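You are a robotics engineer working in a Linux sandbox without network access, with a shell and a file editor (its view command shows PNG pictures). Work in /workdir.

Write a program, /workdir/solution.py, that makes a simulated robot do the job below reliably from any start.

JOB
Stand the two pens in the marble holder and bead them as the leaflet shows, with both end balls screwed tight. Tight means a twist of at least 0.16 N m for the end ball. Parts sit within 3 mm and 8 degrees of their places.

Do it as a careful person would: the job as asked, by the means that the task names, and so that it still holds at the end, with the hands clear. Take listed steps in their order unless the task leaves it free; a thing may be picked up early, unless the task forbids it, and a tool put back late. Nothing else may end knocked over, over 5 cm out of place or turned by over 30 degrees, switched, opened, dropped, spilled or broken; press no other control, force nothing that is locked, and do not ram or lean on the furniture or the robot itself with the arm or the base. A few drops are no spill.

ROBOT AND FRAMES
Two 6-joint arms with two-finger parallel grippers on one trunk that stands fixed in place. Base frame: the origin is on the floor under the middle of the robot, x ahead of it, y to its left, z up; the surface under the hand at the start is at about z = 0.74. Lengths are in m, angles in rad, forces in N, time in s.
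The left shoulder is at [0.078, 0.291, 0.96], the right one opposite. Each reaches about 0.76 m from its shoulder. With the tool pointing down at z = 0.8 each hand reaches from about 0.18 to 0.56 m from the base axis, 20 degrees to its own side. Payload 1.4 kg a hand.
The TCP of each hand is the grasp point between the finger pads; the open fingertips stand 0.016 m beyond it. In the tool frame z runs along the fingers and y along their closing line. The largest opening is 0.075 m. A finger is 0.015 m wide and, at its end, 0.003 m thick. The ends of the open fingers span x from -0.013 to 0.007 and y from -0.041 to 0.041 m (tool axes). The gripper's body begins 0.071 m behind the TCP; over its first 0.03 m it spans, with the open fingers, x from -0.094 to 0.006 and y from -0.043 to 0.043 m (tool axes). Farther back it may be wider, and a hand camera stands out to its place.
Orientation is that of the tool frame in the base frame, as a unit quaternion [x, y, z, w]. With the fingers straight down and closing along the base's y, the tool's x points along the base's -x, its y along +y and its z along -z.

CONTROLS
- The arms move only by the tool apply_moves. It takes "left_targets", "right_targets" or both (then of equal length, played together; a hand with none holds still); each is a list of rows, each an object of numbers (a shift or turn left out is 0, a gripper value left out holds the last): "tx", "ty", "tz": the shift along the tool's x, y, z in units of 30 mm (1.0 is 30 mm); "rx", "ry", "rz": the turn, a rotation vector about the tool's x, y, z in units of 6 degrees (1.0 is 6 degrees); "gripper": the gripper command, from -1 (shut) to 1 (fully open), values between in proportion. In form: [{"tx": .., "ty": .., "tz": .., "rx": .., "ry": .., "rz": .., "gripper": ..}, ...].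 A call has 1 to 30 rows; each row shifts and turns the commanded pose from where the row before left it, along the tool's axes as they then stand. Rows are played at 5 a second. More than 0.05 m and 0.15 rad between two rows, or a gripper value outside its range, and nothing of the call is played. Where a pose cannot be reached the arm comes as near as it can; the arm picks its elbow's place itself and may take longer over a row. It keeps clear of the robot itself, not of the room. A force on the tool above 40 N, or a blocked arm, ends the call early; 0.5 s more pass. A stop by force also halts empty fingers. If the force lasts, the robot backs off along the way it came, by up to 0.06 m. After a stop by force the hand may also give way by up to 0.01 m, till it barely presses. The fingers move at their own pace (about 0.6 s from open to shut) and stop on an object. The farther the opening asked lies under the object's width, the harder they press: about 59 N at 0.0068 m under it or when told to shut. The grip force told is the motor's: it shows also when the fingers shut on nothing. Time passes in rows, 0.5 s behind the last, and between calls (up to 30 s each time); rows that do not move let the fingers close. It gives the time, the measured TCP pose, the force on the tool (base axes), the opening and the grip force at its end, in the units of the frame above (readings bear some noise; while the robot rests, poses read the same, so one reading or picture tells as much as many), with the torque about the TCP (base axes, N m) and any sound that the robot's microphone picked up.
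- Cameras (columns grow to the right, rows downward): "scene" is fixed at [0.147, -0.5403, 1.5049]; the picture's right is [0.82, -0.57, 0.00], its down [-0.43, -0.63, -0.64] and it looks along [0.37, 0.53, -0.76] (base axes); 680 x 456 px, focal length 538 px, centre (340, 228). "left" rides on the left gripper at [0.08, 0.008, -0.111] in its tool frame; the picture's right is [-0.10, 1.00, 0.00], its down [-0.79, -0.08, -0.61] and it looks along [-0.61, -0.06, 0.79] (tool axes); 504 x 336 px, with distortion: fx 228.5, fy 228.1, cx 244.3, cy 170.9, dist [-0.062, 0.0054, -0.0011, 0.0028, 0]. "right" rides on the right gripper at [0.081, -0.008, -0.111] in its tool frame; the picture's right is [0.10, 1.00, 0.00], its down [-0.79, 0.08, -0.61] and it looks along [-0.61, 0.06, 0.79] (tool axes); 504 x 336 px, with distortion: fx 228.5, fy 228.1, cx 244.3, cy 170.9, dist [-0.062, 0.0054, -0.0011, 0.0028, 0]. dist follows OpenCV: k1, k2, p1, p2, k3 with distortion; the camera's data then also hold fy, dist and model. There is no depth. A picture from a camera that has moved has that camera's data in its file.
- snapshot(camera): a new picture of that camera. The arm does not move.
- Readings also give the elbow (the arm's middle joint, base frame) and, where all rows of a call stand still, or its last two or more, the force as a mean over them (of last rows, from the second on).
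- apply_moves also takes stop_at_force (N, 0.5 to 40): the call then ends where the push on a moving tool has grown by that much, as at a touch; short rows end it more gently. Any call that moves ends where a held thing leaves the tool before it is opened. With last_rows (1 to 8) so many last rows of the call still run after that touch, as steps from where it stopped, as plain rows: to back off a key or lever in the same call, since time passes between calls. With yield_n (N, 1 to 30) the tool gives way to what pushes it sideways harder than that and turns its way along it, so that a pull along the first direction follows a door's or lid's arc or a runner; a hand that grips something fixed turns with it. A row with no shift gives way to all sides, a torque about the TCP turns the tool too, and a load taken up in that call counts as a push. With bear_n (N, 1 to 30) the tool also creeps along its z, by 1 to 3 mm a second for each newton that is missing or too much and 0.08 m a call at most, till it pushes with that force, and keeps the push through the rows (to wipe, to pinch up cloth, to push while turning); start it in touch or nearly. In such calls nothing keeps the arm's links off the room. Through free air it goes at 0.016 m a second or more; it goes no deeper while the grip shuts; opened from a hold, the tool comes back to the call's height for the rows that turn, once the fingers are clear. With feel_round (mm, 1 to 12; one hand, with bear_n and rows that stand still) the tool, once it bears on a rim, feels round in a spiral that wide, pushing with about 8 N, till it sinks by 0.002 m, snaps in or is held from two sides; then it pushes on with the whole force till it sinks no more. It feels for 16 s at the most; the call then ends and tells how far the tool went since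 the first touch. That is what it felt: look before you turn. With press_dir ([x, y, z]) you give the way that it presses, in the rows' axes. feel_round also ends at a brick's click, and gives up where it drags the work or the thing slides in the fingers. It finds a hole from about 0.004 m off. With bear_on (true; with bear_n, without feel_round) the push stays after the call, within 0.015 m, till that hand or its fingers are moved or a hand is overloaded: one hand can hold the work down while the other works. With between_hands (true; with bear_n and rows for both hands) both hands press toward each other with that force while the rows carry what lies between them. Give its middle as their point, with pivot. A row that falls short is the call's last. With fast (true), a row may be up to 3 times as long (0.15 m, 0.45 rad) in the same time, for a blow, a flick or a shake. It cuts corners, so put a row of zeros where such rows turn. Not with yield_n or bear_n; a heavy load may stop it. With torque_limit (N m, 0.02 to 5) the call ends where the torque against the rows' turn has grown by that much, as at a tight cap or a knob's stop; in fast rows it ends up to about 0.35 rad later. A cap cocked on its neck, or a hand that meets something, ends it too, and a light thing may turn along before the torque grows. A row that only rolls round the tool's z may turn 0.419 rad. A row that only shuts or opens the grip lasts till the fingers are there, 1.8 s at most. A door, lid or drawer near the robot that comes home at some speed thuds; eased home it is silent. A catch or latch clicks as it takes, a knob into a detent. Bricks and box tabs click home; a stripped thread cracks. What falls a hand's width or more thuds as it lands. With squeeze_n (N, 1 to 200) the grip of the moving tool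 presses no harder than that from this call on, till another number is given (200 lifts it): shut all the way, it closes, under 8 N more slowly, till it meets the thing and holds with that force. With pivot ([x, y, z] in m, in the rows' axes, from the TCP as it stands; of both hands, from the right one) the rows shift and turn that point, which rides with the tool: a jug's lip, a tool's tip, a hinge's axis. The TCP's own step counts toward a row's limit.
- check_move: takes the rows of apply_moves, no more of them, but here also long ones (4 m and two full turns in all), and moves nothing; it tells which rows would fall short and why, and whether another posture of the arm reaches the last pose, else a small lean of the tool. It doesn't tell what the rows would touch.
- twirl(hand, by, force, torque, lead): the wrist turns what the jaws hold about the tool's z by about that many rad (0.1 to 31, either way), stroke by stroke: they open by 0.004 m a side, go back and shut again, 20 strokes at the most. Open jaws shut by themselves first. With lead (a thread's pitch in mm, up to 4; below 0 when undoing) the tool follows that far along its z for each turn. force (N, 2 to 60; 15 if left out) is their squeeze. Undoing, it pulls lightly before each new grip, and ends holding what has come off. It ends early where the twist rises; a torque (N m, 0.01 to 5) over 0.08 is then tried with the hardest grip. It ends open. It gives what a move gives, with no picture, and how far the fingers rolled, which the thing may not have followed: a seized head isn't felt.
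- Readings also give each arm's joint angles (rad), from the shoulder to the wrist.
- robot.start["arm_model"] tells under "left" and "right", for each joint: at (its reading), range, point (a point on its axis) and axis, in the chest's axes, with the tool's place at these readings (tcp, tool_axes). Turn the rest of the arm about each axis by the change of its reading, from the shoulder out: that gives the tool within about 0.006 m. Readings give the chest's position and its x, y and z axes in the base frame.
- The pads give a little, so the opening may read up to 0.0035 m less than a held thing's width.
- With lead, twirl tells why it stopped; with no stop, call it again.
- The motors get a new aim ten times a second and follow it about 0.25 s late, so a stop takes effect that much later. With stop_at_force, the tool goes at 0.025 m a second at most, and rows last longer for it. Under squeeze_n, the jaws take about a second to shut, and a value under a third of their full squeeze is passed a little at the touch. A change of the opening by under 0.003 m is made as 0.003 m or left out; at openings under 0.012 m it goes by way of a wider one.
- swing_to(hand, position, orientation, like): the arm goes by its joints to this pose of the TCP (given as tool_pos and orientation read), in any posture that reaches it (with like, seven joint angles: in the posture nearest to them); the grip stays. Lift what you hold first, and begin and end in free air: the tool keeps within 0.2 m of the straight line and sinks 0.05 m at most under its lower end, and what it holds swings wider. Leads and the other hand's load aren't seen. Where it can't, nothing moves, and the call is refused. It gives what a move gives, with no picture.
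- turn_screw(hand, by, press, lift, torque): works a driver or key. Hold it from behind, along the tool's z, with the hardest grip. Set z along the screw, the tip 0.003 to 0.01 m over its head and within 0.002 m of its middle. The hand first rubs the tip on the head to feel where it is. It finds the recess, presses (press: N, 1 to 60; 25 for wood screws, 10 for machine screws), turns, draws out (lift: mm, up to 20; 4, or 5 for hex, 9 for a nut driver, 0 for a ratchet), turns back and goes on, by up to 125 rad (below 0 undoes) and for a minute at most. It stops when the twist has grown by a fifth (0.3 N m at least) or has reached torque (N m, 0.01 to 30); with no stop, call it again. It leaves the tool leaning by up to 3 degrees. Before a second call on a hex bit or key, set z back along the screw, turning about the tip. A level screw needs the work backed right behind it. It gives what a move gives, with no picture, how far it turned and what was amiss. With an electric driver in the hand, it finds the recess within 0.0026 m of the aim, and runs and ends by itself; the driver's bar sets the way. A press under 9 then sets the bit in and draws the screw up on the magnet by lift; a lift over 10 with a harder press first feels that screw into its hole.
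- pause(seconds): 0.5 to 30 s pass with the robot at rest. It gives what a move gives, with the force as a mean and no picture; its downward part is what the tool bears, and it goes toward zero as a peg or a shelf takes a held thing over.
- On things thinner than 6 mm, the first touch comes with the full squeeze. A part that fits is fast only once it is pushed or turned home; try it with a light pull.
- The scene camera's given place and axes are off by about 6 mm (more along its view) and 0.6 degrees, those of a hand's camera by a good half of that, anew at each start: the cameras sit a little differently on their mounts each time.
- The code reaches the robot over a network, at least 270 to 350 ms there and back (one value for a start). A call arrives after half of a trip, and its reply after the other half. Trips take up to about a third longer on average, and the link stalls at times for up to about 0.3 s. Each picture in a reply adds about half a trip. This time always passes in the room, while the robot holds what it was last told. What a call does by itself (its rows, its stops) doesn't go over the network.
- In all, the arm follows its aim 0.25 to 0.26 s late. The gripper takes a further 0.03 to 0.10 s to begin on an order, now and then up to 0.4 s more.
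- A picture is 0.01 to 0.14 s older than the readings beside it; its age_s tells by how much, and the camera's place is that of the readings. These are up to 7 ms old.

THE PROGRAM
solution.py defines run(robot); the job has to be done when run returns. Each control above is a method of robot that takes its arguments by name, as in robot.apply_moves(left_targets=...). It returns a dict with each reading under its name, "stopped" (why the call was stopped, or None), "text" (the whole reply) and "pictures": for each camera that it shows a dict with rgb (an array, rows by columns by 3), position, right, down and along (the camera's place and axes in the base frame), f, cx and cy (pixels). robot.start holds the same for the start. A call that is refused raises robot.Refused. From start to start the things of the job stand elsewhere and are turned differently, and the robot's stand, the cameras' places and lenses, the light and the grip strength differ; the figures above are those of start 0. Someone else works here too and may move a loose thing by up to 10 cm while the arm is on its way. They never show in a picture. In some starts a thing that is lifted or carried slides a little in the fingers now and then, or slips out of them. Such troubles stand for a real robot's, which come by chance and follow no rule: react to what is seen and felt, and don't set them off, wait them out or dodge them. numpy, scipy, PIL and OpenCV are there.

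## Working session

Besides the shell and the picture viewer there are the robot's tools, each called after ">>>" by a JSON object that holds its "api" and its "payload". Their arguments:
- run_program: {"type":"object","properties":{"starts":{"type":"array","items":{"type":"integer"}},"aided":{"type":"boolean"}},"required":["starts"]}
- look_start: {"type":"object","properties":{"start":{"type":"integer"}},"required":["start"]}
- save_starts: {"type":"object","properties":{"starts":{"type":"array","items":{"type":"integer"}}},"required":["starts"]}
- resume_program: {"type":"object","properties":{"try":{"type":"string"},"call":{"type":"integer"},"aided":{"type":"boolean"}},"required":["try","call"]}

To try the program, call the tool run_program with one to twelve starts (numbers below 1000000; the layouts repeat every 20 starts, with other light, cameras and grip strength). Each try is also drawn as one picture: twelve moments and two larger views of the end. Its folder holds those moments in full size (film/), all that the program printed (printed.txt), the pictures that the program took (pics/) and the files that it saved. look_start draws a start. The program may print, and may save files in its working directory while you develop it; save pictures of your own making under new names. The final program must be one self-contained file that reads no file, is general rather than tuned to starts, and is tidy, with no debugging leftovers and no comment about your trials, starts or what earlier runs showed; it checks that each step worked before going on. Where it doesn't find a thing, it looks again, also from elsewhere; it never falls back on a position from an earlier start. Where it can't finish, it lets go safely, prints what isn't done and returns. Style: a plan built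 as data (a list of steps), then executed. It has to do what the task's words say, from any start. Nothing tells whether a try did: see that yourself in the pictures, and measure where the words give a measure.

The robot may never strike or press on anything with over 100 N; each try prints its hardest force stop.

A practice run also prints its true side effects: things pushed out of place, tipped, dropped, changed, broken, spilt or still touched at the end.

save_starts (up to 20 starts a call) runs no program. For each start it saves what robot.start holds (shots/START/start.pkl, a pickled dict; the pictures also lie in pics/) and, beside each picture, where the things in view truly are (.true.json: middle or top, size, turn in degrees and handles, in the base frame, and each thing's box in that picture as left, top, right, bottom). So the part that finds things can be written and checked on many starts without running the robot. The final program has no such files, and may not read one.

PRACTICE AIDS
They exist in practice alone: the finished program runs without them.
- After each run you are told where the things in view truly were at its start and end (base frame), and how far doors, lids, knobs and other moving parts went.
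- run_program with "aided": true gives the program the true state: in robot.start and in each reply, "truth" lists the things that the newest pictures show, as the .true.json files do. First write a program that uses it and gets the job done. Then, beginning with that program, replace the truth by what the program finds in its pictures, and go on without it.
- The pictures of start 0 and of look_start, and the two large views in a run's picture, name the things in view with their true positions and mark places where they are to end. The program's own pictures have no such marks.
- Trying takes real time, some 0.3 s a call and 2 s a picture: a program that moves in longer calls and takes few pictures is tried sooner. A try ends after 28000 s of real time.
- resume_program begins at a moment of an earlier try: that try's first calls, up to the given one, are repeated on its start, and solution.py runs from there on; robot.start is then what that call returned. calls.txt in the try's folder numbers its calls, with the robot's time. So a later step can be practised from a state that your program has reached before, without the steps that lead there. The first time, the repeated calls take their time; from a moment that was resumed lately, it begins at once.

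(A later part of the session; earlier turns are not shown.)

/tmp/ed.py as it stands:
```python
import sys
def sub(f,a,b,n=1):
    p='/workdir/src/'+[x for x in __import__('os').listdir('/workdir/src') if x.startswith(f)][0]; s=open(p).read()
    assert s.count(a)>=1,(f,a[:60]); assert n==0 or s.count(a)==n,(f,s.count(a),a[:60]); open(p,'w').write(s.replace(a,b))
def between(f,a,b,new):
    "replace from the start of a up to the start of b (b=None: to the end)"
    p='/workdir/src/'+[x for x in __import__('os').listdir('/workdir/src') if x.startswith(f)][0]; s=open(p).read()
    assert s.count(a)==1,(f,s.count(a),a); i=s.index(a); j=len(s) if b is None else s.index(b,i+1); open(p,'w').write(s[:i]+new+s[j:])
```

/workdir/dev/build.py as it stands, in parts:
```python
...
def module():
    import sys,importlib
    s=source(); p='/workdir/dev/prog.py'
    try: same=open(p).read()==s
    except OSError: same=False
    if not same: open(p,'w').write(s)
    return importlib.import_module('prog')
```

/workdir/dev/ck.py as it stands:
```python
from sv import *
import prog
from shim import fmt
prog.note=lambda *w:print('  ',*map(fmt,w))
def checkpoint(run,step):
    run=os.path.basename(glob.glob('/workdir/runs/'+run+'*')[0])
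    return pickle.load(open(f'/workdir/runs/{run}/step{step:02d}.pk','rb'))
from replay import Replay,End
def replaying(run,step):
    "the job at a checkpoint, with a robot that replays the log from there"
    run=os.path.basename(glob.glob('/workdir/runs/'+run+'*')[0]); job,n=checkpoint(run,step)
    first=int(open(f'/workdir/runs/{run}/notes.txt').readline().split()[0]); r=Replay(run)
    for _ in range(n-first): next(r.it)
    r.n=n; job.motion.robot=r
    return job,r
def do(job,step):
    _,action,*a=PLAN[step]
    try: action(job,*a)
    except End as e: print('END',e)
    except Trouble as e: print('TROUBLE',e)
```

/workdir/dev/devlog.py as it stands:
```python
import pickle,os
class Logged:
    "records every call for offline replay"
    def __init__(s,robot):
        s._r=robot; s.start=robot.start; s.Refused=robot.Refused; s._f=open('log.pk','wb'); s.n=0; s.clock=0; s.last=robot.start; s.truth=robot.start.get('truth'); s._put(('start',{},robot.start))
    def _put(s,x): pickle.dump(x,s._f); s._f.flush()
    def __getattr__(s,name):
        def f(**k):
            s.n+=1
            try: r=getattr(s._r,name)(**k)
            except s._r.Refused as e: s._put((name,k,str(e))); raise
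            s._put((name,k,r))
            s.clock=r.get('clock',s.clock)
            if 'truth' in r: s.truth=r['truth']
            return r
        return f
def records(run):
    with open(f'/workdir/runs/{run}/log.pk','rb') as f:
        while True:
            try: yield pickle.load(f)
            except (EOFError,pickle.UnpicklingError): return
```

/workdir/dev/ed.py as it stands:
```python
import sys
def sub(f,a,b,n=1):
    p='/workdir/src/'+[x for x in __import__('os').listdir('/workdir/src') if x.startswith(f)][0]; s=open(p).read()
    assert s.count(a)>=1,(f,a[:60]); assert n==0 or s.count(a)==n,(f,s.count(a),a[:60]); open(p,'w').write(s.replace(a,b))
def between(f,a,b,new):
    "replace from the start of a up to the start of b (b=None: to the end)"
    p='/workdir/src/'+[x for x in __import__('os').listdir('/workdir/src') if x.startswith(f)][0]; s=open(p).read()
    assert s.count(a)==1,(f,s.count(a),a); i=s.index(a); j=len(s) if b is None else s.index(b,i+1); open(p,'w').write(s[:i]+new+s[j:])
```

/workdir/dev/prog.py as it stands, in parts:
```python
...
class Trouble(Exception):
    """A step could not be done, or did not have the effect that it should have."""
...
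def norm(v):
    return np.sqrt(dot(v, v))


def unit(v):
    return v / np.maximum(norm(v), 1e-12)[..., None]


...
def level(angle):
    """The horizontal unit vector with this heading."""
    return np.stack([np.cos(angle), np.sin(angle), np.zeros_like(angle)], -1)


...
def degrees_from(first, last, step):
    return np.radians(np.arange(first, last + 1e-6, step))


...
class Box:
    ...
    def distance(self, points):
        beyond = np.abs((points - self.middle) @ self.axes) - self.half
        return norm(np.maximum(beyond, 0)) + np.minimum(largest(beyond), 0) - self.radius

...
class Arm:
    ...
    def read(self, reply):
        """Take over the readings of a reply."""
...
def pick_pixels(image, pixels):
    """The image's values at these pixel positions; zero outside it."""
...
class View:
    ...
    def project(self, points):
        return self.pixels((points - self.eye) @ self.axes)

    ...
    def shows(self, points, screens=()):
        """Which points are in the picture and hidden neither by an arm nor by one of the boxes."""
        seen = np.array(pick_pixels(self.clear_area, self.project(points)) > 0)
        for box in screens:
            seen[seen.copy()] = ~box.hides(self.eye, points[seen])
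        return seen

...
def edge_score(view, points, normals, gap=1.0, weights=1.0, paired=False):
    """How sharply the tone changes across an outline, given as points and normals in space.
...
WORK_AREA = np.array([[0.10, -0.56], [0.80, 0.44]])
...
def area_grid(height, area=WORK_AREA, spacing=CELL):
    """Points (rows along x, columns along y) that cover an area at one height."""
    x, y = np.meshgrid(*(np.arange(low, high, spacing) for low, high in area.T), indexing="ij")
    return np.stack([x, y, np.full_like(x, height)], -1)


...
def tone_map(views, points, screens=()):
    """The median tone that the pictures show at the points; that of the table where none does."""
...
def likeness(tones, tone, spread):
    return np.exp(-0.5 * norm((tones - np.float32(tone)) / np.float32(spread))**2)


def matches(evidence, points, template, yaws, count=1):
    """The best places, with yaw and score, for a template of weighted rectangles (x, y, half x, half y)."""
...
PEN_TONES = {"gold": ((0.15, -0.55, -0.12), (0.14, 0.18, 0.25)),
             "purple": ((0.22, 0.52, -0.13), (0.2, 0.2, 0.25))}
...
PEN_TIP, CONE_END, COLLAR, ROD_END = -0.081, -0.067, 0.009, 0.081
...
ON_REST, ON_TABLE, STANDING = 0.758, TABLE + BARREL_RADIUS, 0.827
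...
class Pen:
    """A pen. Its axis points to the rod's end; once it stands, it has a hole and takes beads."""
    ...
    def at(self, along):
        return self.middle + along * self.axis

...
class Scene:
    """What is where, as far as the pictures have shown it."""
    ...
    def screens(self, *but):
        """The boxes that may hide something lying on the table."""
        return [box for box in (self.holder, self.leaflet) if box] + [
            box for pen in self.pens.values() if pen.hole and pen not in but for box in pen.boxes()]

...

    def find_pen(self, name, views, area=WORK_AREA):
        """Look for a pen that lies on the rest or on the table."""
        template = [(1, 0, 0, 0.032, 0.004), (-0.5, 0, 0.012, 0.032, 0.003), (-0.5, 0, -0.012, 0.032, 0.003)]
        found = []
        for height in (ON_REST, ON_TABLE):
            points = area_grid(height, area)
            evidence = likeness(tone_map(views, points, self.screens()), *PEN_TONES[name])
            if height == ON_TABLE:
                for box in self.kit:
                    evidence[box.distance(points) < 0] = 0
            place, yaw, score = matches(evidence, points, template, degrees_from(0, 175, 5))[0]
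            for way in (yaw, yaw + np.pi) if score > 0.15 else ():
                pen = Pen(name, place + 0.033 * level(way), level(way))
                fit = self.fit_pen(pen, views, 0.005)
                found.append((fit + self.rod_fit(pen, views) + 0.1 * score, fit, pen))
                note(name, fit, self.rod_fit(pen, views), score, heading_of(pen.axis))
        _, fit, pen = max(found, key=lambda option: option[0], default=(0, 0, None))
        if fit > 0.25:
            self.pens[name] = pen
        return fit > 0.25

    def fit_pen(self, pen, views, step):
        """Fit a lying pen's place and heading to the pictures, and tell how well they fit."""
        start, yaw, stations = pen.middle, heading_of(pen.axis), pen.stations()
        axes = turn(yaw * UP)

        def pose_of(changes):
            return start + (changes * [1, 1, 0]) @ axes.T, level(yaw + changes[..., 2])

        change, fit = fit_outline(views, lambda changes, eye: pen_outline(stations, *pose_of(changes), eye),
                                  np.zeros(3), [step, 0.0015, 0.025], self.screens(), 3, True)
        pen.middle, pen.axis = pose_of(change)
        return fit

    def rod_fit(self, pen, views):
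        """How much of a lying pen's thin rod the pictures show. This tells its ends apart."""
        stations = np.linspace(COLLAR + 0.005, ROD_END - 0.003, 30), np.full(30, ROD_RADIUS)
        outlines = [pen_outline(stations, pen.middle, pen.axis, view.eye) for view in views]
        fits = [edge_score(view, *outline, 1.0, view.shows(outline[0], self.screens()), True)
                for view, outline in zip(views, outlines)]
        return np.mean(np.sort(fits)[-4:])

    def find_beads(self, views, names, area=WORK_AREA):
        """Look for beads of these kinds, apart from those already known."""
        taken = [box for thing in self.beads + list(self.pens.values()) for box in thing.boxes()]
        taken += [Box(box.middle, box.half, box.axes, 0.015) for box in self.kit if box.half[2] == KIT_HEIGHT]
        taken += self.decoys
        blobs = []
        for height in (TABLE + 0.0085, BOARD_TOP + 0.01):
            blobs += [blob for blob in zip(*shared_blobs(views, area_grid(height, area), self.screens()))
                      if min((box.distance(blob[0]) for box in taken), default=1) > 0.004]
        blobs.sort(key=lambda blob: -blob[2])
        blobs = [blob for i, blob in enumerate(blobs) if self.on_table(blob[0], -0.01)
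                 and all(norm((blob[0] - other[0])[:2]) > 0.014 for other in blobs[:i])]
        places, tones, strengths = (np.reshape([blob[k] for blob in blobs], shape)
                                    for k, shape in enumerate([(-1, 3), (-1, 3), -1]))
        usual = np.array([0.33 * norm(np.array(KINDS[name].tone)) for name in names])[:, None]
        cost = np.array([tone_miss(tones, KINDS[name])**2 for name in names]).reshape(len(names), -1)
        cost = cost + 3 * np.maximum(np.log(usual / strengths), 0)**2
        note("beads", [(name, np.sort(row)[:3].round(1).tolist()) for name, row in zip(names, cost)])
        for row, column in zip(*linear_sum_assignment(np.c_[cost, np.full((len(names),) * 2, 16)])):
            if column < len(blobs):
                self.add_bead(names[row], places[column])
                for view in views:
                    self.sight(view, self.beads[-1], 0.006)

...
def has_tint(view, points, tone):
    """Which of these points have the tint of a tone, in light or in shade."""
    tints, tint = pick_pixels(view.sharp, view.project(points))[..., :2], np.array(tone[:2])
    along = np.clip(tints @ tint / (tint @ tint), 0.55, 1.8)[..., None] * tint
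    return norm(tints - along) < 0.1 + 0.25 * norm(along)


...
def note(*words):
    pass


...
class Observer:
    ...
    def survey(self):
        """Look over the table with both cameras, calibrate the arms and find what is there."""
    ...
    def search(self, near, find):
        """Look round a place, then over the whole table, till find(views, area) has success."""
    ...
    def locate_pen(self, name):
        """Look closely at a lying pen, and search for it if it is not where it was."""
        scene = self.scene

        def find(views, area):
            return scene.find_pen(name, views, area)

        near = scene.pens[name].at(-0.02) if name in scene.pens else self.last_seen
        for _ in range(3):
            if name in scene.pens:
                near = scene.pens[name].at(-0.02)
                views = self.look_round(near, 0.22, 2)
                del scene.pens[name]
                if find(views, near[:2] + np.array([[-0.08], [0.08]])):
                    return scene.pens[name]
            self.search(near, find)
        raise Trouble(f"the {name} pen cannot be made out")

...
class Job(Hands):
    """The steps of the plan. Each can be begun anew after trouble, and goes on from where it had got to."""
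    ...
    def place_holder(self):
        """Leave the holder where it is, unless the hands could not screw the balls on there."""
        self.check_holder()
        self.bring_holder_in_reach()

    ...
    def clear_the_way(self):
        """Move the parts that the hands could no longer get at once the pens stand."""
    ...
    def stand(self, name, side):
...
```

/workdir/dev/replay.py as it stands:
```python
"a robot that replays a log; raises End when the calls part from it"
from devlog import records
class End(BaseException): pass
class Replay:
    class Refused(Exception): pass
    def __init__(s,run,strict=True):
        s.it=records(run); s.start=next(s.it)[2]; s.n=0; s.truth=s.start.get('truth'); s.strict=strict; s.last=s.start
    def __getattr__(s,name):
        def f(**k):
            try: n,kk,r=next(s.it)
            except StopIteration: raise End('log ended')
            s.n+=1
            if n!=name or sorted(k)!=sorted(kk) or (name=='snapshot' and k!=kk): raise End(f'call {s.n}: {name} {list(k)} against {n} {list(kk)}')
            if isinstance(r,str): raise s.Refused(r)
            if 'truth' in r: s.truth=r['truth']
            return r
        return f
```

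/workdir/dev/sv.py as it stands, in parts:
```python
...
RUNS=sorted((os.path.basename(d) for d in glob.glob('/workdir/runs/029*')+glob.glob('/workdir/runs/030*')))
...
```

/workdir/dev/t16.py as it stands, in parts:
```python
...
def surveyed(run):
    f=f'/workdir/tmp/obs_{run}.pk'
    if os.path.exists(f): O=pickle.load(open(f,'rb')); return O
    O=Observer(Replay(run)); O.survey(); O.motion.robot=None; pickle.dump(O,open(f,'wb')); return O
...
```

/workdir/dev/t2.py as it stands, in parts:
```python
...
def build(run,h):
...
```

```bash
cd /workdir/dev; cat > tr.py <<'EOF'
"tr.py run [lines before]: the notes before each printed trouble"
import sys,glob
n=int(sys.argv[2]) if len(sys.argv)>2 else 4
for f in sorted(glob.glob('/workdir/runs/'+sys.argv[1]+'*/notes.txt')):
    L=open(f).read().splitlines(); print('==',f.split('/')[-2],L[-1]); last=None; step=''
    for i,l in enumerate(L):
        if ' STEP ' in l: step=l.split('STEP ')[1]
        if 'PRINT Trouble' in l:
            key=(step,l.split('PRINT')[1])
            if key!=last:
                print(' -',step)
                for x in [x for x in L[:i] if 'CHECKPOINT' not in x and ' STEP ' not in x and 'PRINT' not in x][-n:] if n else []: print('     ',x[:130])
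            print('   ',l[:100]); last=key
EOF
python3 tr.py 045 3
```

```text
== 045_start100 1088 1963 END cpu 61
 - tighten gold
      735 1269 stroke 6.11 False 13.3 13.3 [9.2 -3.6 4.7] 0.16 10
      741 1286 stopped stopped in row 29 (left hand): the torque grew by the amount asked; the commanded pose is now the measured one
      741 1286 stroke 6.41 True 13.7 13.3 [7.8 -2.1 2.6] -0.13 10
    743 1292 PRINT Trouble: the left arm cannot reach along the line.
 - tighten purple
      983 1694 stroke 2.43 False 13.3 13.3 [-7.6 1.8 -3.3] 0.05 10
      989 1711 stroke 2.74 False 13.3 13.3 [5.1 -1.8 1.2] 0.1 10
      995 1729 stroke 3.04 False 13.7 13.7 [3.6 -1.8 1.4] 0.07 10
    997 1734 PRINT Trouble: the left arm cannot reach along the line.
== 045_start101 236 513 END cpu 51
 - stand purple -1
      104 224 purple 0.296 0.188 0.366 -1.6
      104 224 purple 0.323 0.196 0.386 1.56
      104 224 purple 0.225 0.0519 0.386 -1.53
    104 224 PRINT Trouble: the purple pen cannot be made out.
 - stand purple -1
      127 274 purple 0.348 0.0102 0.38 -1.56
      127 274 purple 0.174 0.0498 0.452 1.58
      127 274 purple 0.268 0.00144 0.452 -1.56
    127 274 PRINT Trouble: the purple pen is out of reach.
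 - stand purple -1
      169 367 purple 0.314 0.00488 0.444 -1.55
      169 367 purple 0.14 0.0139 0.16 1.48
      169 367 purple 0.198 0 0.16 -1.7
    169 367 PRINT Trouble: the purple pen cannot be made out.
 - stand purple -1
      178 387 purple 0.228 0.111 0.446 -1.58
      178 387 purple 0.159 0.0597 0.399 1.58
      178 387 purple 0.265 0.294 0.399 -1.55
    178 387 PRINT Trouble: the purple pen is out of reach.
    187 410 PRINT Trouble: the purple pen is out of reach.
    234 508 PRINT Trouble: the purple pen is out of reach.
== 045_start105 1066 2029 END cpu 103
 - stand gold 1
      72 166 gold 0.431 0.329 0.308 -1.58
      72 166 gold 0.218 0.0901 0.152 1.22
      72 166 gold 0.353 0.439 0.152 -1.71
    72 166 PRINT Trouble: the gold pen is out of reach.
 - thread gold pink round 0
      200 391 stopped stopped in row 2 (right hand): the force on the tool changed by as much as was asked; the commanded pose now lies 
      216 420 examined pink round [0.463 0.253 0.758] [0 0 1] 0.146 2
      224 439 stopped stopped in row 3 (right hand): the force on the tool changed by as much as was asked; the commanded pose now lies 
    224 439 PRINT Trouble: the fingers met something on the way down.
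 - thread gold pink round 4
      578 1142 beads [('pink round', [1.8, 18.6, 23.5])]
      583 1156 examined pink round [0.341 -0.003 0.748] [0 0 1] 0.143 2
      598 1180 width 0
    599 1181 PRINT Trouble: the right hand does not hold the pink round.
 - thread gold pink round 4
      610 1204 beads [('pink round', [2.5, 17.6, 22.4])]
      622 1230 beads [('pink round', [3.1, 20.4, 22.1])]
      626 1238 examined pink round [0.413 0.004 0.748] [0 0 1] 0.117 2
    633 1252 PRINT Trouble: the part is no longer where it was.
 - tighten gold
      1007 1921 bead end ball right 1 0.644 1 [-0.605 -0.376 -0.349]
      1009 1925 bead end ball right 1 0.673 1 [0.206 0.634 0.361]
      1009 1925 ball at [427.3 -255.9 913.3] [-1.2 1.4 -0.2]
    1009 1925 PRINT Trouble: the left arm has no clear way.
    1020 1944 PRINT Trouble: the left arm has no clear way.
    1031 1964 PRINT Trouble: the left arm has no clear way.
    1042 1983 PRINT Trouble: the left arm has no clear way.
    1053 2003 PRINT Trouble: the left arm has no clear way.
    1064 2024 PRINT Trouble: the left arm has no clear way.
== 045_start106 1040 2007 END cpu 59
 - tighten gold
      536 884 bead end ball left 1 0.751 0.938 [0.5 -0.2 1.7]
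      538 887 bead end ball left 1 0.72 1 [-0.032 0.072 -0.072]
      538 887 ball at [573.4 32.2 913.4] [-1.5 1.3 -0.1]
    538 887 PRINT Trouble: the right arm has no clear way.
    549 904 PRINT Trouble: the right arm has no clear way.
 - tighten purple
      892 1682 stroke 3.03 False 13.6 13.6 [-4.4 -0.7 0] 0.05 10.2
      897 1698 stroke 3.26 False 13.3 13.3 [-0.5 -2.6 -0.4] 0.1 10.2
      902 1713 stroke 3.49 False 13.3 13.3 [7.2 -4.5 -0.1] 0.08 10.2
    904 1718 PRINT Trouble: the left arm cannot reach along the line.
== 045_start111 1193 2268 END cpu 85
 - thread gold pink round 4
      269 469 track [-1.2 1.1 5.1] 0.479
      271 472 confirm left [1 1 1 1 1]
      277 483 examined pink round [0.238 0.106 0.749] [0 0 1] 0.178 3
    283 495 PRINT Trouble: the part is no longer where it was.
 - thread purple orange hexagon 3
      510 840 confirm left [1 1 1 1]
      520 864 examined orange hexagon [0.587 -0.111 0.749] [0.517 0.412 0.75] -0.0977 4
      527 878 stopped stopped in row 4 (right hand): the force on the tool changed by as much as was asked; the commanded pose now lies 
    527 878 PRINT Trouble: the fingers met something on the way down.
 - thread purple orange hexagon 3
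      584 1001 picked orange hexagon left [0.4 -0 10.4] 17.9
      588 1015 stopped stopped in row 3 (left hand): the force on the tool changed by as much as was asked; the commanded pose now lies 
      599 1036 examined orange hexagon [0.359 -0.059 0.749] [0 0 1] 0.135 3
    605 1045 PRINT Trouble: the part is no longer where it was.
 - tighten gold
      817 1441 stroke 3.81 False 13.7 13.5 [-5.8 1.8 0.1] 0.03 10.1
      822 1457 stroke 4.13 False 13.7 13.7 [8 -1.8 0.8] 0.01 10.1
      827 1473 stroke 4.45 False 13.7 13.7 [5.2 -3 3.1] 0.07 10.1
    830 1480 PRINT Trouble: the left arm cannot reach along the line.
 - tighten purple
      974 1760 barrel 0.134 0.624
      976 1764 holding 10.1 [-0.4 0.1 1]
      978 1769 stopped None
    978 1769 PRINT Trouble: the right arm stopped: out of reach.
    1003 1813 PRINT Trouble: the right arm stopped: out of reach.
== 045_start118 812 1334 END cpu 75
 - clear_the_way
      46 106 track [-0.3 -0.3 3.3] 0.51
      50 116 examined end ball [0.584 -0.077 0.751] [0 0 1] 0.0328 2
      50 116 barred end ball True
    56 125 PRINT Trouble: the part is no longer where it was.
    73 160 PRINT Trouble: the part is no longer where it was.
 - thread gold white disc 1
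      217 417 bead white disc left 0.469 0.468 0.385 [-0.2 -0.3 -1.5]
      217 417 rod left 1.94 0.547
      217 417 tints [1 1]
    217 417 PRINT Trouble: the target is not where it was.
 - thread purple orange hexagon 3
      682 1080 before [0 0.4 -5.1]
      683 1082 stopped stopped in row 3 (right hand): the force on the tool changed by as much as was asked; the commanded pose now lies
      683 1082 lowered 19 [-3.1 -1.1 -1.8] [1.2 1 -10]
    683 1082 PRINT Trouble: the orange hexagon does not go onto the rod.
 - thread gold end ball 5
      759 1196 lowered 1.53 [2.8 0.9 1.6] [-0 -0.1 -27.5]
      763 1200 confirm left [1 1 1 1 1]
      769 1220 examined end ball [0.584 -0.075 0.75] [0 0 1] 0.0291 2
    769 1220 PRINT Trouble: the end ball is out of reach.
    776 1240 PRINT Trouble: the end ball is out of reach.
    786 1269 PRINT Trouble: the end ball is out of reach.
    793 1284 PRINT Trouble: the end ball is out of reach.
    803 1312 PRINT Trouble: the end ball is out of reach.
    810 1327 PRINT Trouble: the end ball is out of reach.
```

```bash
cd /workdir/dev; sed -n 1,60p ../runs/045_start101/notes.txt | grep -n "purple\|gold\|survey\|CHECK" | cut -c1-120; cat pics.py; python3 - <<'EOF'
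from devlog import records
print([(i,k['camera']) for i,(n,k,r) in enumerate(records('045_start101')) if n=='snapshot' and 70<i<130])
EOF
```

```text
1:0 0 CHECKPOINT 0 cpu 0
2:0 0 STEP survey
7:44 77 gold 0.381 0.277 0.679 1.58
8:44 77 gold 0.44 0.387 0.679 -1.58
9:44 77 gold 0.257 0.41 0.248 1.57
10:44 77 gold 0.229 0.386 0.248 -1.41
11:44 77 purple 0.409 0.203 0.854 1.56
12:44 77 purple 0.502 0.357 0.854 -1.58
13:44 77 purple 0.305 0.516 0.28 1.53
14:44 77 purple 0.386 0.545 0.28 -1.36
21:44 77 survey 0.245 14
22:44 77 CHECKPOINT 1 cpu 26
25:46 106 CHECKPOINT 2 cpu 27
27:46 106 CHECKPOINT 3 cpu 30
28:46 106 STEP stand gold 1
29:50 117 gold 0.473 0.196 0.356 1.55
30:50 117 gold 0.519 0.288 0.356 -1.59
31:62 136 picked gold left [-1.6 -0 4.7] 2.2
39:73 158 CHECKPOINT 4 cpu 31
40:73 158 STEP stand purple -1
41:84 183 purple 0.234 0.0519 0.612 1.59
42:84 183 purple 0.253 0.24 0.612 -1.56
43:84 183 purple 0.25 0.0426 0.372 1.58
44:84 183 purple 0.276 0.24 0.372 -1.51
45:88 190 purple 0.235 0.0842 0.549 1.59
46:88 190 purple 0.206 0.0635 0.549 -1.53
47:88 190 purple 0.211 0.0574 0.361 1.58
48:88 190 purple 0.187 0.056 0.361 -1.55
49:94 201 purple 0.368 0.0735 0.377 1.64
50:94 201 purple 0.279 0.059 0.377 -1.53
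51:98 209 purple 0.183 0.0901 0.596 1.63
52:98 209 purple 0.228 0.0266 0.596 -1.52
53:104 224 purple 0.277 0.0556 0.366 1.61
54:104 224 purple 0.296 0.188 0.366 -1.6
55:104 224 purple 0.323 0.196 0.386 1.56
56:104 224 purple 0.225 0.0519 0.386 -1.53
57:104 224 PRINT Trouble: the purple pen cannot be made out.
58:104 224 STEP stand purple -1
60:111 240 purple 0.202 0.156 0.366 0.798
"pics.py out cols scale run:call[,call..] ...: montage of logged snapshots, turned upright"
import sys,cv2; from mont import mont; from devlog import records
import numpy as np,glob,os
ims=[];lab=[]
for a in sys.argv[4:]:
    run,calls=a.split(':'); run=os.path.basename(glob.glob('/workdir/runs/'+run+'*')[0]); calls=[int(c) for c in calls.split(',')]
    first=int(open(f'/workdir/runs/{run}/notes.txt').readline().split()[0])
    for i,(n,k,r) in enumerate(records(run)):
        if i+first in calls and n=='snapshot': ims.append(np.ascontiguousarray(r['pictures'][k['camera']]['rgb'][::-1,::-1,::-1])); lab.append(f"{run} {i+first} {k['camera']}")
mont(ims,int(sys.argv[2]),'/workdir/tmp/'+sys.argv[1],float(sys.argv[3]),lab)
[(73, 'right'), (76, 'right'), (78, 'right'), (80, 'right'), (82, 'right'), (84, 'right'), (86, 'right'), (88, 'right'), (90, 'right'), (92, 'right'), (94, 'right'), (96, 'right'), (98, 'right'), (100, 'right'), (102, 'right'), (104, 'right'), (107, 'right'), (109, 'right'), (111, 'right'), (113, 'right'), (115, 'right'), (117, 'right'), (119, 'right'), (121, 'right'), (123, 'right'), (125, 'right'), (127, 'right')]
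```

```bash
cd /workdir/dev; python3 pics.py a.png 2 1.3 045_start101:76,78,80,82,84,88
```

```text
(no output)
```

View /workdir/tmp/a.png

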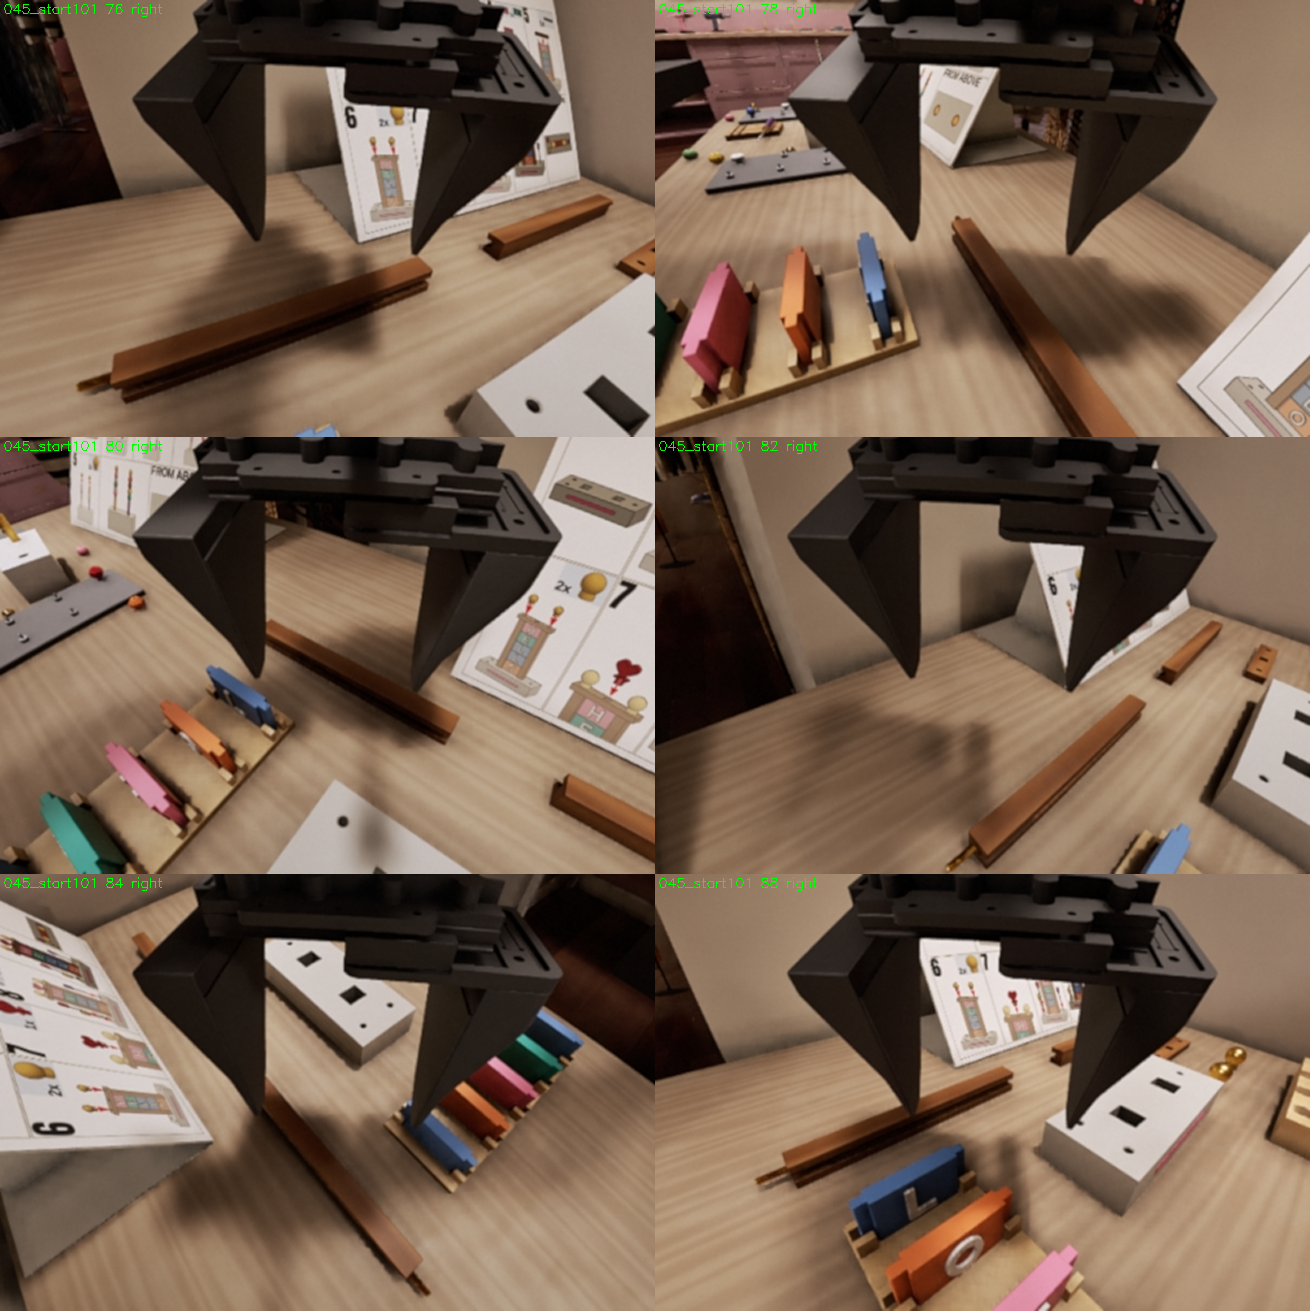

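```bash
cd /workdir/dev; cat sv.py | head -30; cat > t41.py <<'EOF'
"pen candidates: replays logs up to the first pick and lists every hypothesis with its true error"
from ck import *
import prog
prog.note=lambda *w:None
def cands(S,name,views,area,T):
    template = [(1, 0, 0, 0.032, 0.004), (-0.5, 0, 0.012, 0.032, 0.003), (-0.5, 0, -0.012, 0.032, 0.003)]
    out=[]
    for height in (ON_REST, ON_TABLE):
        points = area_grid(height, area)
        evidence = likeness(tone_map(views, points, S.screens()), *PEN_TONES[name])
        if height == ON_TABLE:
            for box in S.kit: evidence[box.distance(points) < 0] = 0
        place, yaw, score = matches(evidence, points, template, degrees_from(0, 175, 5))[0]
        for way in (yaw, yaw + np.pi) if score > 0.15 else ():
            pen = Pen(name, place + 0.033 * level(way), level(way)); fit=S.fit_pen(pen,views,.005)
            line=pen.at(np.linspace(CONE_END+.003,COLLAR-.003,20)[:,None]); seen=[v.shows(line,S.screens()) for v in views]
            tint=sum(has_tint(v,line[s],PEN_TONES[name][0]).sum() for v,s in zip(views,seen) if s.any())/max(np.sum(seen),1)
            out.append('%s%s s%.2f f%.2f r%.2f t%.2f'%('*' if norm((pen.middle-T)[:2])<.028 and height==ON_REST else ' ','RT'[height!=ON_REST],score,fit,S.rod_fit(pen,views),tint))
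    return ' |'.join(out)
fp=Scene.find_pen
def find_pen(S,name,views,area=WORK_AREA):
    print(run[-3:],name[0],len(views),cands(S,name,views,area,T[name]),flush=True); return fp(S,name,views,area)
Scene.find_pen=find_pen
import re
for run in sys.argv[1:]:
    r=Replay(run); P=[np.array(t['centre']) for t in r.start['truth'] if t['name']=='beadable pen']; T=dict(zip(('gold','purple'),P))
    job=Job(r)
    try:
        job.survey(); job.place_holder(); job.clear_the_way(); job.stand('gold',1); job.stand('purple',-1)
    except (End,Trouble) as e: print('  end',str(e)[:50])
EOF
(timeout 570 python3 t41.py 045_start100 045_start101 045_start105 > /tmp/o0 2>&1 &); timeout 570 python3 t41.py 045_start106 045_start111 045_start118 > /tmp/o1 2>&1; sleep 20; cat /tmp/o0 /tmp/o1
```

```text
import sys; sys.path[:0]=['/workdir/dev']
import build; build.module()
from prog import *
from devlog import records
from mont import mont
import glob,os,pickle,time
np.set_printoptions(precision=2,suppress=True,linewidth=170)
RUNS=sorted((os.path.basename(d) for d in glob.glob('/workdir/runs/029*')+glob.glob('/workdir/runs/030*')))
NAMES=['holder','gold','pink','white','melon','white','pink','purple','teal','yellow','barrel','orange','ball','ball']
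def load(run):
    V=[]; T={}
    for n,k,r in records(run):
        if n=='start': A={c:Arm(c,r) for c in('left','right')}
        if n=='apply_moves':
            for a in A.values(): a.read(r)
        if n=='snapshot': a=A[k['camera']]; p=r['pictures'][a.name]; a.note_mount(p); V.append(View(a,A['left' if a.name=='right' else 'right'],p)); V[-1].pic=p
        for t in r.get('truth',[]): T[(t['name'],*np.round(t['centre'],2))]=t
    for v in V: v.place()
    return list(A.values()),V,list(T.values())
def boot(run,frompic=False):
    A,V,T=load(run); C=Calibration(A); C.views=V
    if frompic:
        for v in V:
            p=v.pic; L=np.stack([p[k] for k in('right','down','along')],-1); m,Lm=v.arm.mount_read; ax=Rotation.from_matrix(L@Lm.T).as_matrix(); v.q=v.arm.solve(p['position']-ax@m,ax)[0]
    for a in A:
        vs=[v for v in V if v.arm is a]; a.error[LENS_SHIFT]=a.expected_error[LENS_SHIFT]=fit_mount(vs); [v.place() for v in vs]; a.table_tone=table_tone(vs)
    e=C.bootstrap(V)
    return A,V,T,C,e
def beads(T): return [t for t in T if t['name'].endswith(('bead','ball')) and t['centre'][1]>-.42]
def align(P,X):
100 g 20  R s0.24 f0.27 r0.20 t0.68 |*R s0.24 f0.40 r0.41 t0.70 | T s0.21 f0.19 r0.21 t0.48 | T s0.21 f0.15 r0.05 t0.45
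100 p 20  R s0.86 f0.38 r0.17 t0.92 |*R s0.86 f0.45 r0.40 t0.94
100 g 2  R s0.50 f0.40 r0.16 t1.00 |*R s0.50 f0.51 r0.37 t1.00
  end call 71: apply_moves ['right_targets'] against sna
101 g 20  R s0.68 f0.38 r0.28 t0.90 |*R s0.68 f0.44 r0.39 t0.88 | T s0.25 f0.26 r0.41 t0.32 | T s0.25 f0.23 r0.39 t0.38
101 p 20  R s0.85 f0.41 r0.20 t0.94 |*R s0.85 f0.50 r0.36 t0.92 | T s0.28 f0.31 r0.52 t0.00 | T s0.28 f0.39 r0.54 t0.00
101 g 2  R s0.36 f0.47 r0.20 t1.00 |*R s0.36 f0.52 r0.29 t1.00
101 p 2 
101 p 3  R s0.61 f0.23 r0.05 t0.00 | R s0.61 f0.25 r0.24 t0.00 | T s0.37 f0.25 r0.04 t0.00 | T s0.37 f0.28 r0.24 t0.00
101 p 2  R s0.55 f0.24 r0.08 t0.00 | R s0.55 f0.21 r0.06 t0.00 | T s0.36 f0.21 r0.06 t0.00 | T s0.36 f0.19 r0.06 t0.00
101 p 3  R s0.38 f0.37 r0.07 t0.50 | R s0.38 f0.28 r0.06 t0.50
101 p 2  R s0.60 f0.18 r0.09 t0.00 | R s0.60 f0.23 r0.03 t0.00
101 p 3  R s0.37 f0.28 r0.06 t0.00 | R s0.37 f0.30 r0.19 t0.00 | T s0.39 f0.32 r0.20 t0.00 | T s0.39 f0.23 r0.05 t0.00
  end the purple pen cannot be made out
105 g 20  R s0.46 f0.30 r0.22 t0.67 |*R s0.46 f0.35 r0.30 t0.81 | T s0.18 f0.15 r0.10 t0.32 | T s0.18 f0.15 r0.21 t0.32
105 p 20  R s0.65 f0.40 r0.49 t0.80 |*R s0.65 f0.39 r0.34 t0.87 | T s0.16 f0.43 r0.50 t0.45 | T s0.16 f0.33 r0.37 t0.43
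105 g 2  R s0.31 f0.39 r0.10 t0.55 |*R s0.31 f0.43 r0.33 t0.55 | T s0.15 f0.22 r0.09 t0.38 | T s0.15 f0.35 r0.44 t0.48
  end the gold pen is out of reach
106 g 20  R s0.37 f0.37 r0.15 t0.82 |*R s0.37 f0.44 r0.42 t0.83 | T s0.24 f0.27 r0.53 t0.37 | T s0.24 f0.16 r0.07 t0.42
106 p 20  R s0.78 f0.41 r0.17 t0.86 |*R s0.78 f0.48 r0.44 t0.87 | T s0.17 f0.34 r0.35 t0.11 | T s0.17 f0.37 r0.51 t0.10
106 g 2  R s0.23 f0.47 r0.11 t0.87 |*R s0.23 f0.42 r0.22 t0.62
  end call 68: apply_moves ['right_targets'] against sna
111 g 20  R s0.54 f0.36 r0.33 t0.85 |*R s0.54 f0.39 r0.35 t0.98 | T s0.24 f0.11 r0.09 t0.34 | T s0.24 f0.15 r0.22 t0.18
111 p 20  R s0.68 f0.32 r0.26 t0.73 |*R s0.68 f0.41 r0.37 t0.92
111 g 2  R s0.34 f0.44 r0.15 t0.81 |*R s0.34 f0.60 r0.32 t0.78
111 p 2  R s0.40 f0.49 r0.06 t0.95 |*R s0.40 f0.59 r0.48 t0.95
118 g 20  R s0.28 f0.31 r0.24 t0.57 |*R s0.28 f0.31 r0.37 t0.67 | T s0.23 f0.17 r0.19 t0.46 | T s0.23 f0.14 r0.05 t0.44
118 p 20  R s0.76 f0.37 r0.20 t0.90 |*R s0.76 f0.45 r0.32 t0.89
  end the part is no longer where it was
```

```bash
cd /workdir/dev; cat > /tmp/e1.py <<'EOF'
from ed import *
between('p4','            for way in (yaw, yaw + np.pi) if score > 0.15 else ():','    def fit_pen(','''            if score > 0.15:
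                pens = [Pen(name, place + 0.033 * level(way), level(way)) for way in (yaw, yaw + np.pi)]
                fits = [self.fit_pen(pen, views, 0.005) for pen in pens]
                ratings = [fit + self.rod_fit(pen, views) + 0.05 * (known is not None and known @ pen.axis > 0.9)
                           for fit, pen in zip(fits, pens)]
                fit, pen = fits[np.argmax(ratings)], pens[np.argmax(ratings)]
                found.append((fit * self.barrel_tint(pen, views), pen))
                note(name, height, score, np.array(fits), np.array(ratings), self.barrel_tint(pen, views), pen.middle)
        rating, pen = max(found, key=lambda option: option[0], default=(0, None))
        if rating > 0.19:
            self.pens[name] = pen
        return rating > 0.19

''')
sub('p4','''    def find_pen(self, name, views, area=WORK_AREA):
        """Look for a pen that lies on the rest or on the table."""''','''    def find_pen(self, name, views, area=WORK_AREA, known=None):
        """Look for a pen that lies on the rest or on the table. Its axis may be known from before."""''')
between('p4','        fits = [edge_score(view, *outline, 1.0','    def find_beads(','''        seen = [view.shows(points, self.screens()) for view, (points, _) in zip(views, outlines)]
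        return sum(edge_score(view, *outline, 1.0, weights, True)
                   for view, outline, weights in zip(views, outlines, seen)) / (np.mean(seen, 1).sum() + 0.3)

    def barrel_tint(self, pen, views):
        """The share of a lying pen's barrel that has the pen's tint."""
        line = pen.at(np.linspace(CONE_END + 0.003, COLLAR - 0.003, 20)[:, None])
        seen = np.array([view.shows(line, self.screens()) for view in views])
        return (seen & [has_tint(view, line, PEN_TONES[pen.name][0]) for view in views]).sum() / (seen.sum() + 1)

''')
sub('p6','''                del scene.pens[name]
                if find(views, near[:2] + np.array([[-0.08], [0.08]])):''','''                if scene.find_pen(name, views, near[:2] + np.array([[-0.08], [0.08]]), scene.pens.pop(name).axis):''')
sub('p6','''            self.search(near, find)
        raise Trouble(f"the {name} pen cannot''','''            self.search(near, lambda views, area: scene.find_pen(name, views, area))
        raise Trouble(f"the {name} pen cannot''')
sub('p6','''        scene = self.scene

        def find(views, area):
            return scene.find_pen(name, views, area)

        near = scene.pens''','''        scene = self.scene
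        near = scene.pens''')
EOF
python3 /tmp/e1.py; cat > t42.py <<'EOF'
from t16 import *
import prog
from shim import fmt
for run in RUNS[int(sys.argv[1])::2]:
    O=surveyed(run); S=O.scene; old=dict(S.pens); out=[]
    prog.note=lambda n,h,s,f,r,t,m:out.append('%s%s s%.2f f%.2f lead%.2f t%.2f%s'%(n[0],'RT'[h<.75],s,f[np.argmax(r)],abs(r[0]-r[1]),t,'' if norm((m-old[n].middle)[:2])<.006 else ' X'))
    for n in old: ok=S.find_pen(n,O.calibration.views); out.append('=%d'%(ok and norm(S.pens[n].middle-old[n].middle)<.006))
    print(run[-2:],'|'.join(out),flush=True)
EOF
python3 -c "import build; build.module()"; (timeout 570 python3 t42.py 0 > /tmp/o0 2>&1 &); timeout 570 python3 t42.py 1 > /tmp/o1 2>&1; sleep 10; cat /tmp/o0 /tmp/o1 | sort
```

```text
40 gR s0.29 f0.40 lead0.20 t0.66|gT s0.23 f0.19 lead0.16 t0.48 X|=1|pR s0.73 f0.44 lead0.20 t0.94|=1
41 gR s0.58 f0.46 lead0.14 t0.89|gT s0.22 f0.17 lead0.13 t0.39 X|=1|pR s0.81 f0.51 lead0.24 t0.91|pT s0.27 f0.44 lead0.09 t0.00 X|=1
42 gR s0.65 f0.47 lead0.26 t0.84|gT s0.24 f0.16 lead0.03 t0.49 X|=1|pR s0.70 f0.52 lead0.31 t0.92|pT s0.18 f0.35 lead0.10 t0.00 X|=1
43 gR s0.38 f0.39 lead0.18 t0.67|gT s0.20 f0.34 lead0.26 t0.53 X|=1|pR s0.83 f0.45 lead0.22 t0.93|=1
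44 gR s0.53 f0.44 lead0.26 t0.85|gT s0.25 f0.16 lead0.12 t0.45 X|=1|pR s0.81 f0.45 lead0.22 t0.93|pT s0.21 f0.14 lead0.04 t0.56 X|=1
45 gR s0.41 f0.34 lead0.07 t0.64|gT s0.20 f0.15 lead0.04 t0.36 X|=1|pR s0.71 f0.40 lead0.06 t0.89|pT s0.23 f0.41 lead0.20 t0.50 X|=1
46 gR s0.43 f0.37 lead0.14 t0.80|gT s0.28 f0.25 lead0.38 t0.42 X|=1|pR s0.66 f0.41 lead0.17 t0.93|pT s0.16 f0.41 lead0.06 t0.07 X|=1
47 gR s0.29 f0.43 lead0.27 t0.81|gT s0.23 f0.18 lead0.12 t0.32 X|=1|pR s0.74 f0.46 lead0.22 t0.87|pT s0.27 f0.15 lead0.03 t0.31 X|=1
48 gR s0.33 f0.30 lead0.02 t0.50 X|gT s0.23 f0.14 lead0.04 t0.38 X|=0|pR s0.70 f0.39 lead0.15 t0.91|=1
49 gR s0.62 f0.45 lead0.23 t0.87|gT s0.22 f0.19 lead0.09 t0.35 X|=1|pR s0.80 f0.45 lead0.23 t0.90|pT s0.17 f0.33 lead0.17 t0.00 X|=1
50 gR s0.48 f0.43 lead0.06 t0.81|gT s0.20 f0.17 lead0.08 t0.40 X|=1|pR s0.67 f0.50 lead0.26 t0.89|=1
51 gR s0.58 f0.43 lead0.13 t0.99|gT s0.24 f0.13 lead0.10 t0.29 X|=1|pR s0.66 f0.45 lead0.27 t0.91|=1
52 gR s0.68 f0.44 lead0.22 t0.99|gT s0.25 f0.15 lead0.06 t0.42 X|=1|pR s0.75 f0.46 lead0.24 t0.87|=1
53 gR s0.54 f0.49 lead0.14 t0.84|gT s0.18 f0.22 lead0.09 t0.38 X|=1|pR s0.81 f0.45 lead0.15 t0.85|pT s0.16 f0.36 lead0.27 t0.00 X|=1
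54 gR s0.52 f0.44 lead0.10 t0.89|gT s0.24 f0.15 lead0.12 t0.41 X|=1|pR s0.71 f0.42 lead0.14 t0.89|=1
55 gR s0.52 f0.40 lead0.02 t0.82 X|gT s0.23 f0.15 lead0.06 t0.41 X|=0|pR s0.74 f0.52 lead0.28 t0.91|=1
56 gR s0.33 f0.40 lead0.19 t0.79|gT s0.20 f0.24 lead0.06 t0.41 X|=1|pR s0.69 f0.44 lead0.12 t0.88|pT s0.31 f0.35 lead0.06 t0.52 X|=1
57 gR s0.39 f0.42 lead0.28 t0.79|gT s0.23 f0.18 lead0.00 t0.43 X|=1|pR s0.77 f0.49 lead0.30 t0.91|=1
58 gR s0.27 f0.42 lead0.23 t0.79|gT s0.25 f0.19 lead0.14 t0.50 X|=1|pR s0.83 f0.49 lead0.28 t0.92|=1
59 gR s0.51 f0.42 lead0.12 t0.80|gT s0.22 f0.20 lead0.14 t0.48 X|=1|pR s0.82 f0.48 lead0.28 t0.90|=1
```

```bash
cd /workdir/dev; cat > /tmp/e1.py <<'EOF'
from ed import *
between('p4','    def rod_fit(self','    def barrel_tint(','''    def rod_fit(self, pen, views):
        """How clearly the pictures show a lying pen's rod as a thin line. This tells its ends apart."""
        rod, total, count = pen.at(np.linspace(COLLAR + 0.005, ROD_END - 0.003, 30)[:, None]), 0, 10
        for view in views:
            side = unit(np.cross(pen.axis, view.eye - pen.middle)) * (ROD_RADIUS + 2 * PIXEL * norm(view.eye - pen.middle))
            left, middle, right = (pick_pixels(view.sharp, view.project(rod + k * side)) for k in (-1, 0, 1))
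            ridge = np.sqrt(np.maximum(dot(middle - left, middle - right), 0))
            seen = view.shows(rod, self.screens())
            total, count = total + (seen * ridge / (ridge + 0.1)).sum(), count + seen.sum()
        return total / count

''')
EOF
python3 /tmp/e1.py; sed -i 's/for n in old: ok=S.find_pen/for n in list(old): ok=S.find_pen/; s/print(run\[-2:\],.|..join(out),flush=True)/print(run[-2:],"|".join(o for o in out if o[1]!="T"),flush=True)/' t42.py; python3 -c "import build; build.module()"; (timeout 570 python3 t42.py 0 > /tmp/o0 2>&1 &); timeout 570 python3 t42.py 1 > /tmp/o1 2>&1; sleep 10; cat /tmp/o0 /tmp/o1 | sort; python3 pics.py a.png 2 1.3 045_start105:70,72 045_start106:48,50
```

```text
40 gR s0.29 f0.40 lead0.29 t0.66|=1|pR s0.73 f0.44 lead0.34 t0.94|=1
41 gR s0.58 f0.46 lead0.32 t0.89|=1|pR s0.81 f0.51 lead0.46 t0.91|=1
42 gR s0.65 f0.47 lead0.44 t0.84|=1|pR s0.70 f0.52 lead0.47 t0.92|=1
43 gR s0.38 f0.39 lead0.36 t0.67|=1|pR s0.83 f0.45 lead0.37 t0.93|=1
44 gR s0.53 f0.44 lead0.38 t0.85|=1|pR s0.81 f0.45 lead0.38 t0.93|=1
45 gR s0.41 f0.34 lead0.20 t0.64|=1|pR s0.71 f0.39 lead0.13 t0.93 X|=0
46 gR s0.43 f0.37 lead0.27 t0.80|=1|pR s0.66 f0.41 lead0.26 t0.93|=1
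47 gR s0.29 f0.43 lead0.47 t0.81|=1|pR s0.74 f0.46 lead0.36 t0.87|=1
48 gR s0.33 f0.33 lead0.14 t0.60|=1|pR s0.70 f0.39 lead0.31 t0.91|=1
49 gR s0.62 f0.45 lead0.44 t0.87|=1|pR s0.80 f0.45 lead0.30 t0.90|=1
50 gR s0.48 f0.43 lead0.16 t0.81|=1|pR s0.67 f0.50 lead0.40 t0.89|=1
51 gR s0.58 f0.43 lead0.18 t0.99|=1|pR s0.66 f0.45 lead0.36 t0.91|=1
52 gR s0.68 f0.44 lead0.30 t0.99|=1|pR s0.75 f0.46 lead0.42 t0.87|=1
53 gR s0.54 f0.49 lead0.16 t0.84|=1|pR s0.81 f0.45 lead0.41 t0.85|=1
54 gR s0.52 f0.44 lead0.26 t0.89|=1|pR s0.71 f0.42 lead0.24 t0.89|=1
55 gR s0.52 f0.42 lead0.18 t0.88|=1|pR s0.74 f0.52 lead0.40 t0.91|=1
56 gR s0.33 f0.40 lead0.33 t0.79|=1|pR s0.69 f0.44 lead0.29 t0.88|=1
57 gR s0.39 f0.42 lead0.43 t0.79|=1|pR s0.77 f0.49 lead0.40 t0.91|=1
58 gR s0.27 f0.42 lead0.49 t0.79|=1|pR s0.83 f0.49 lead0.39 t0.92|=1
59 gR s0.51 f0.42 lead0.30 t0.80|=1|pR s0.82 f0.48 lead0.48 t0.90|=1
```

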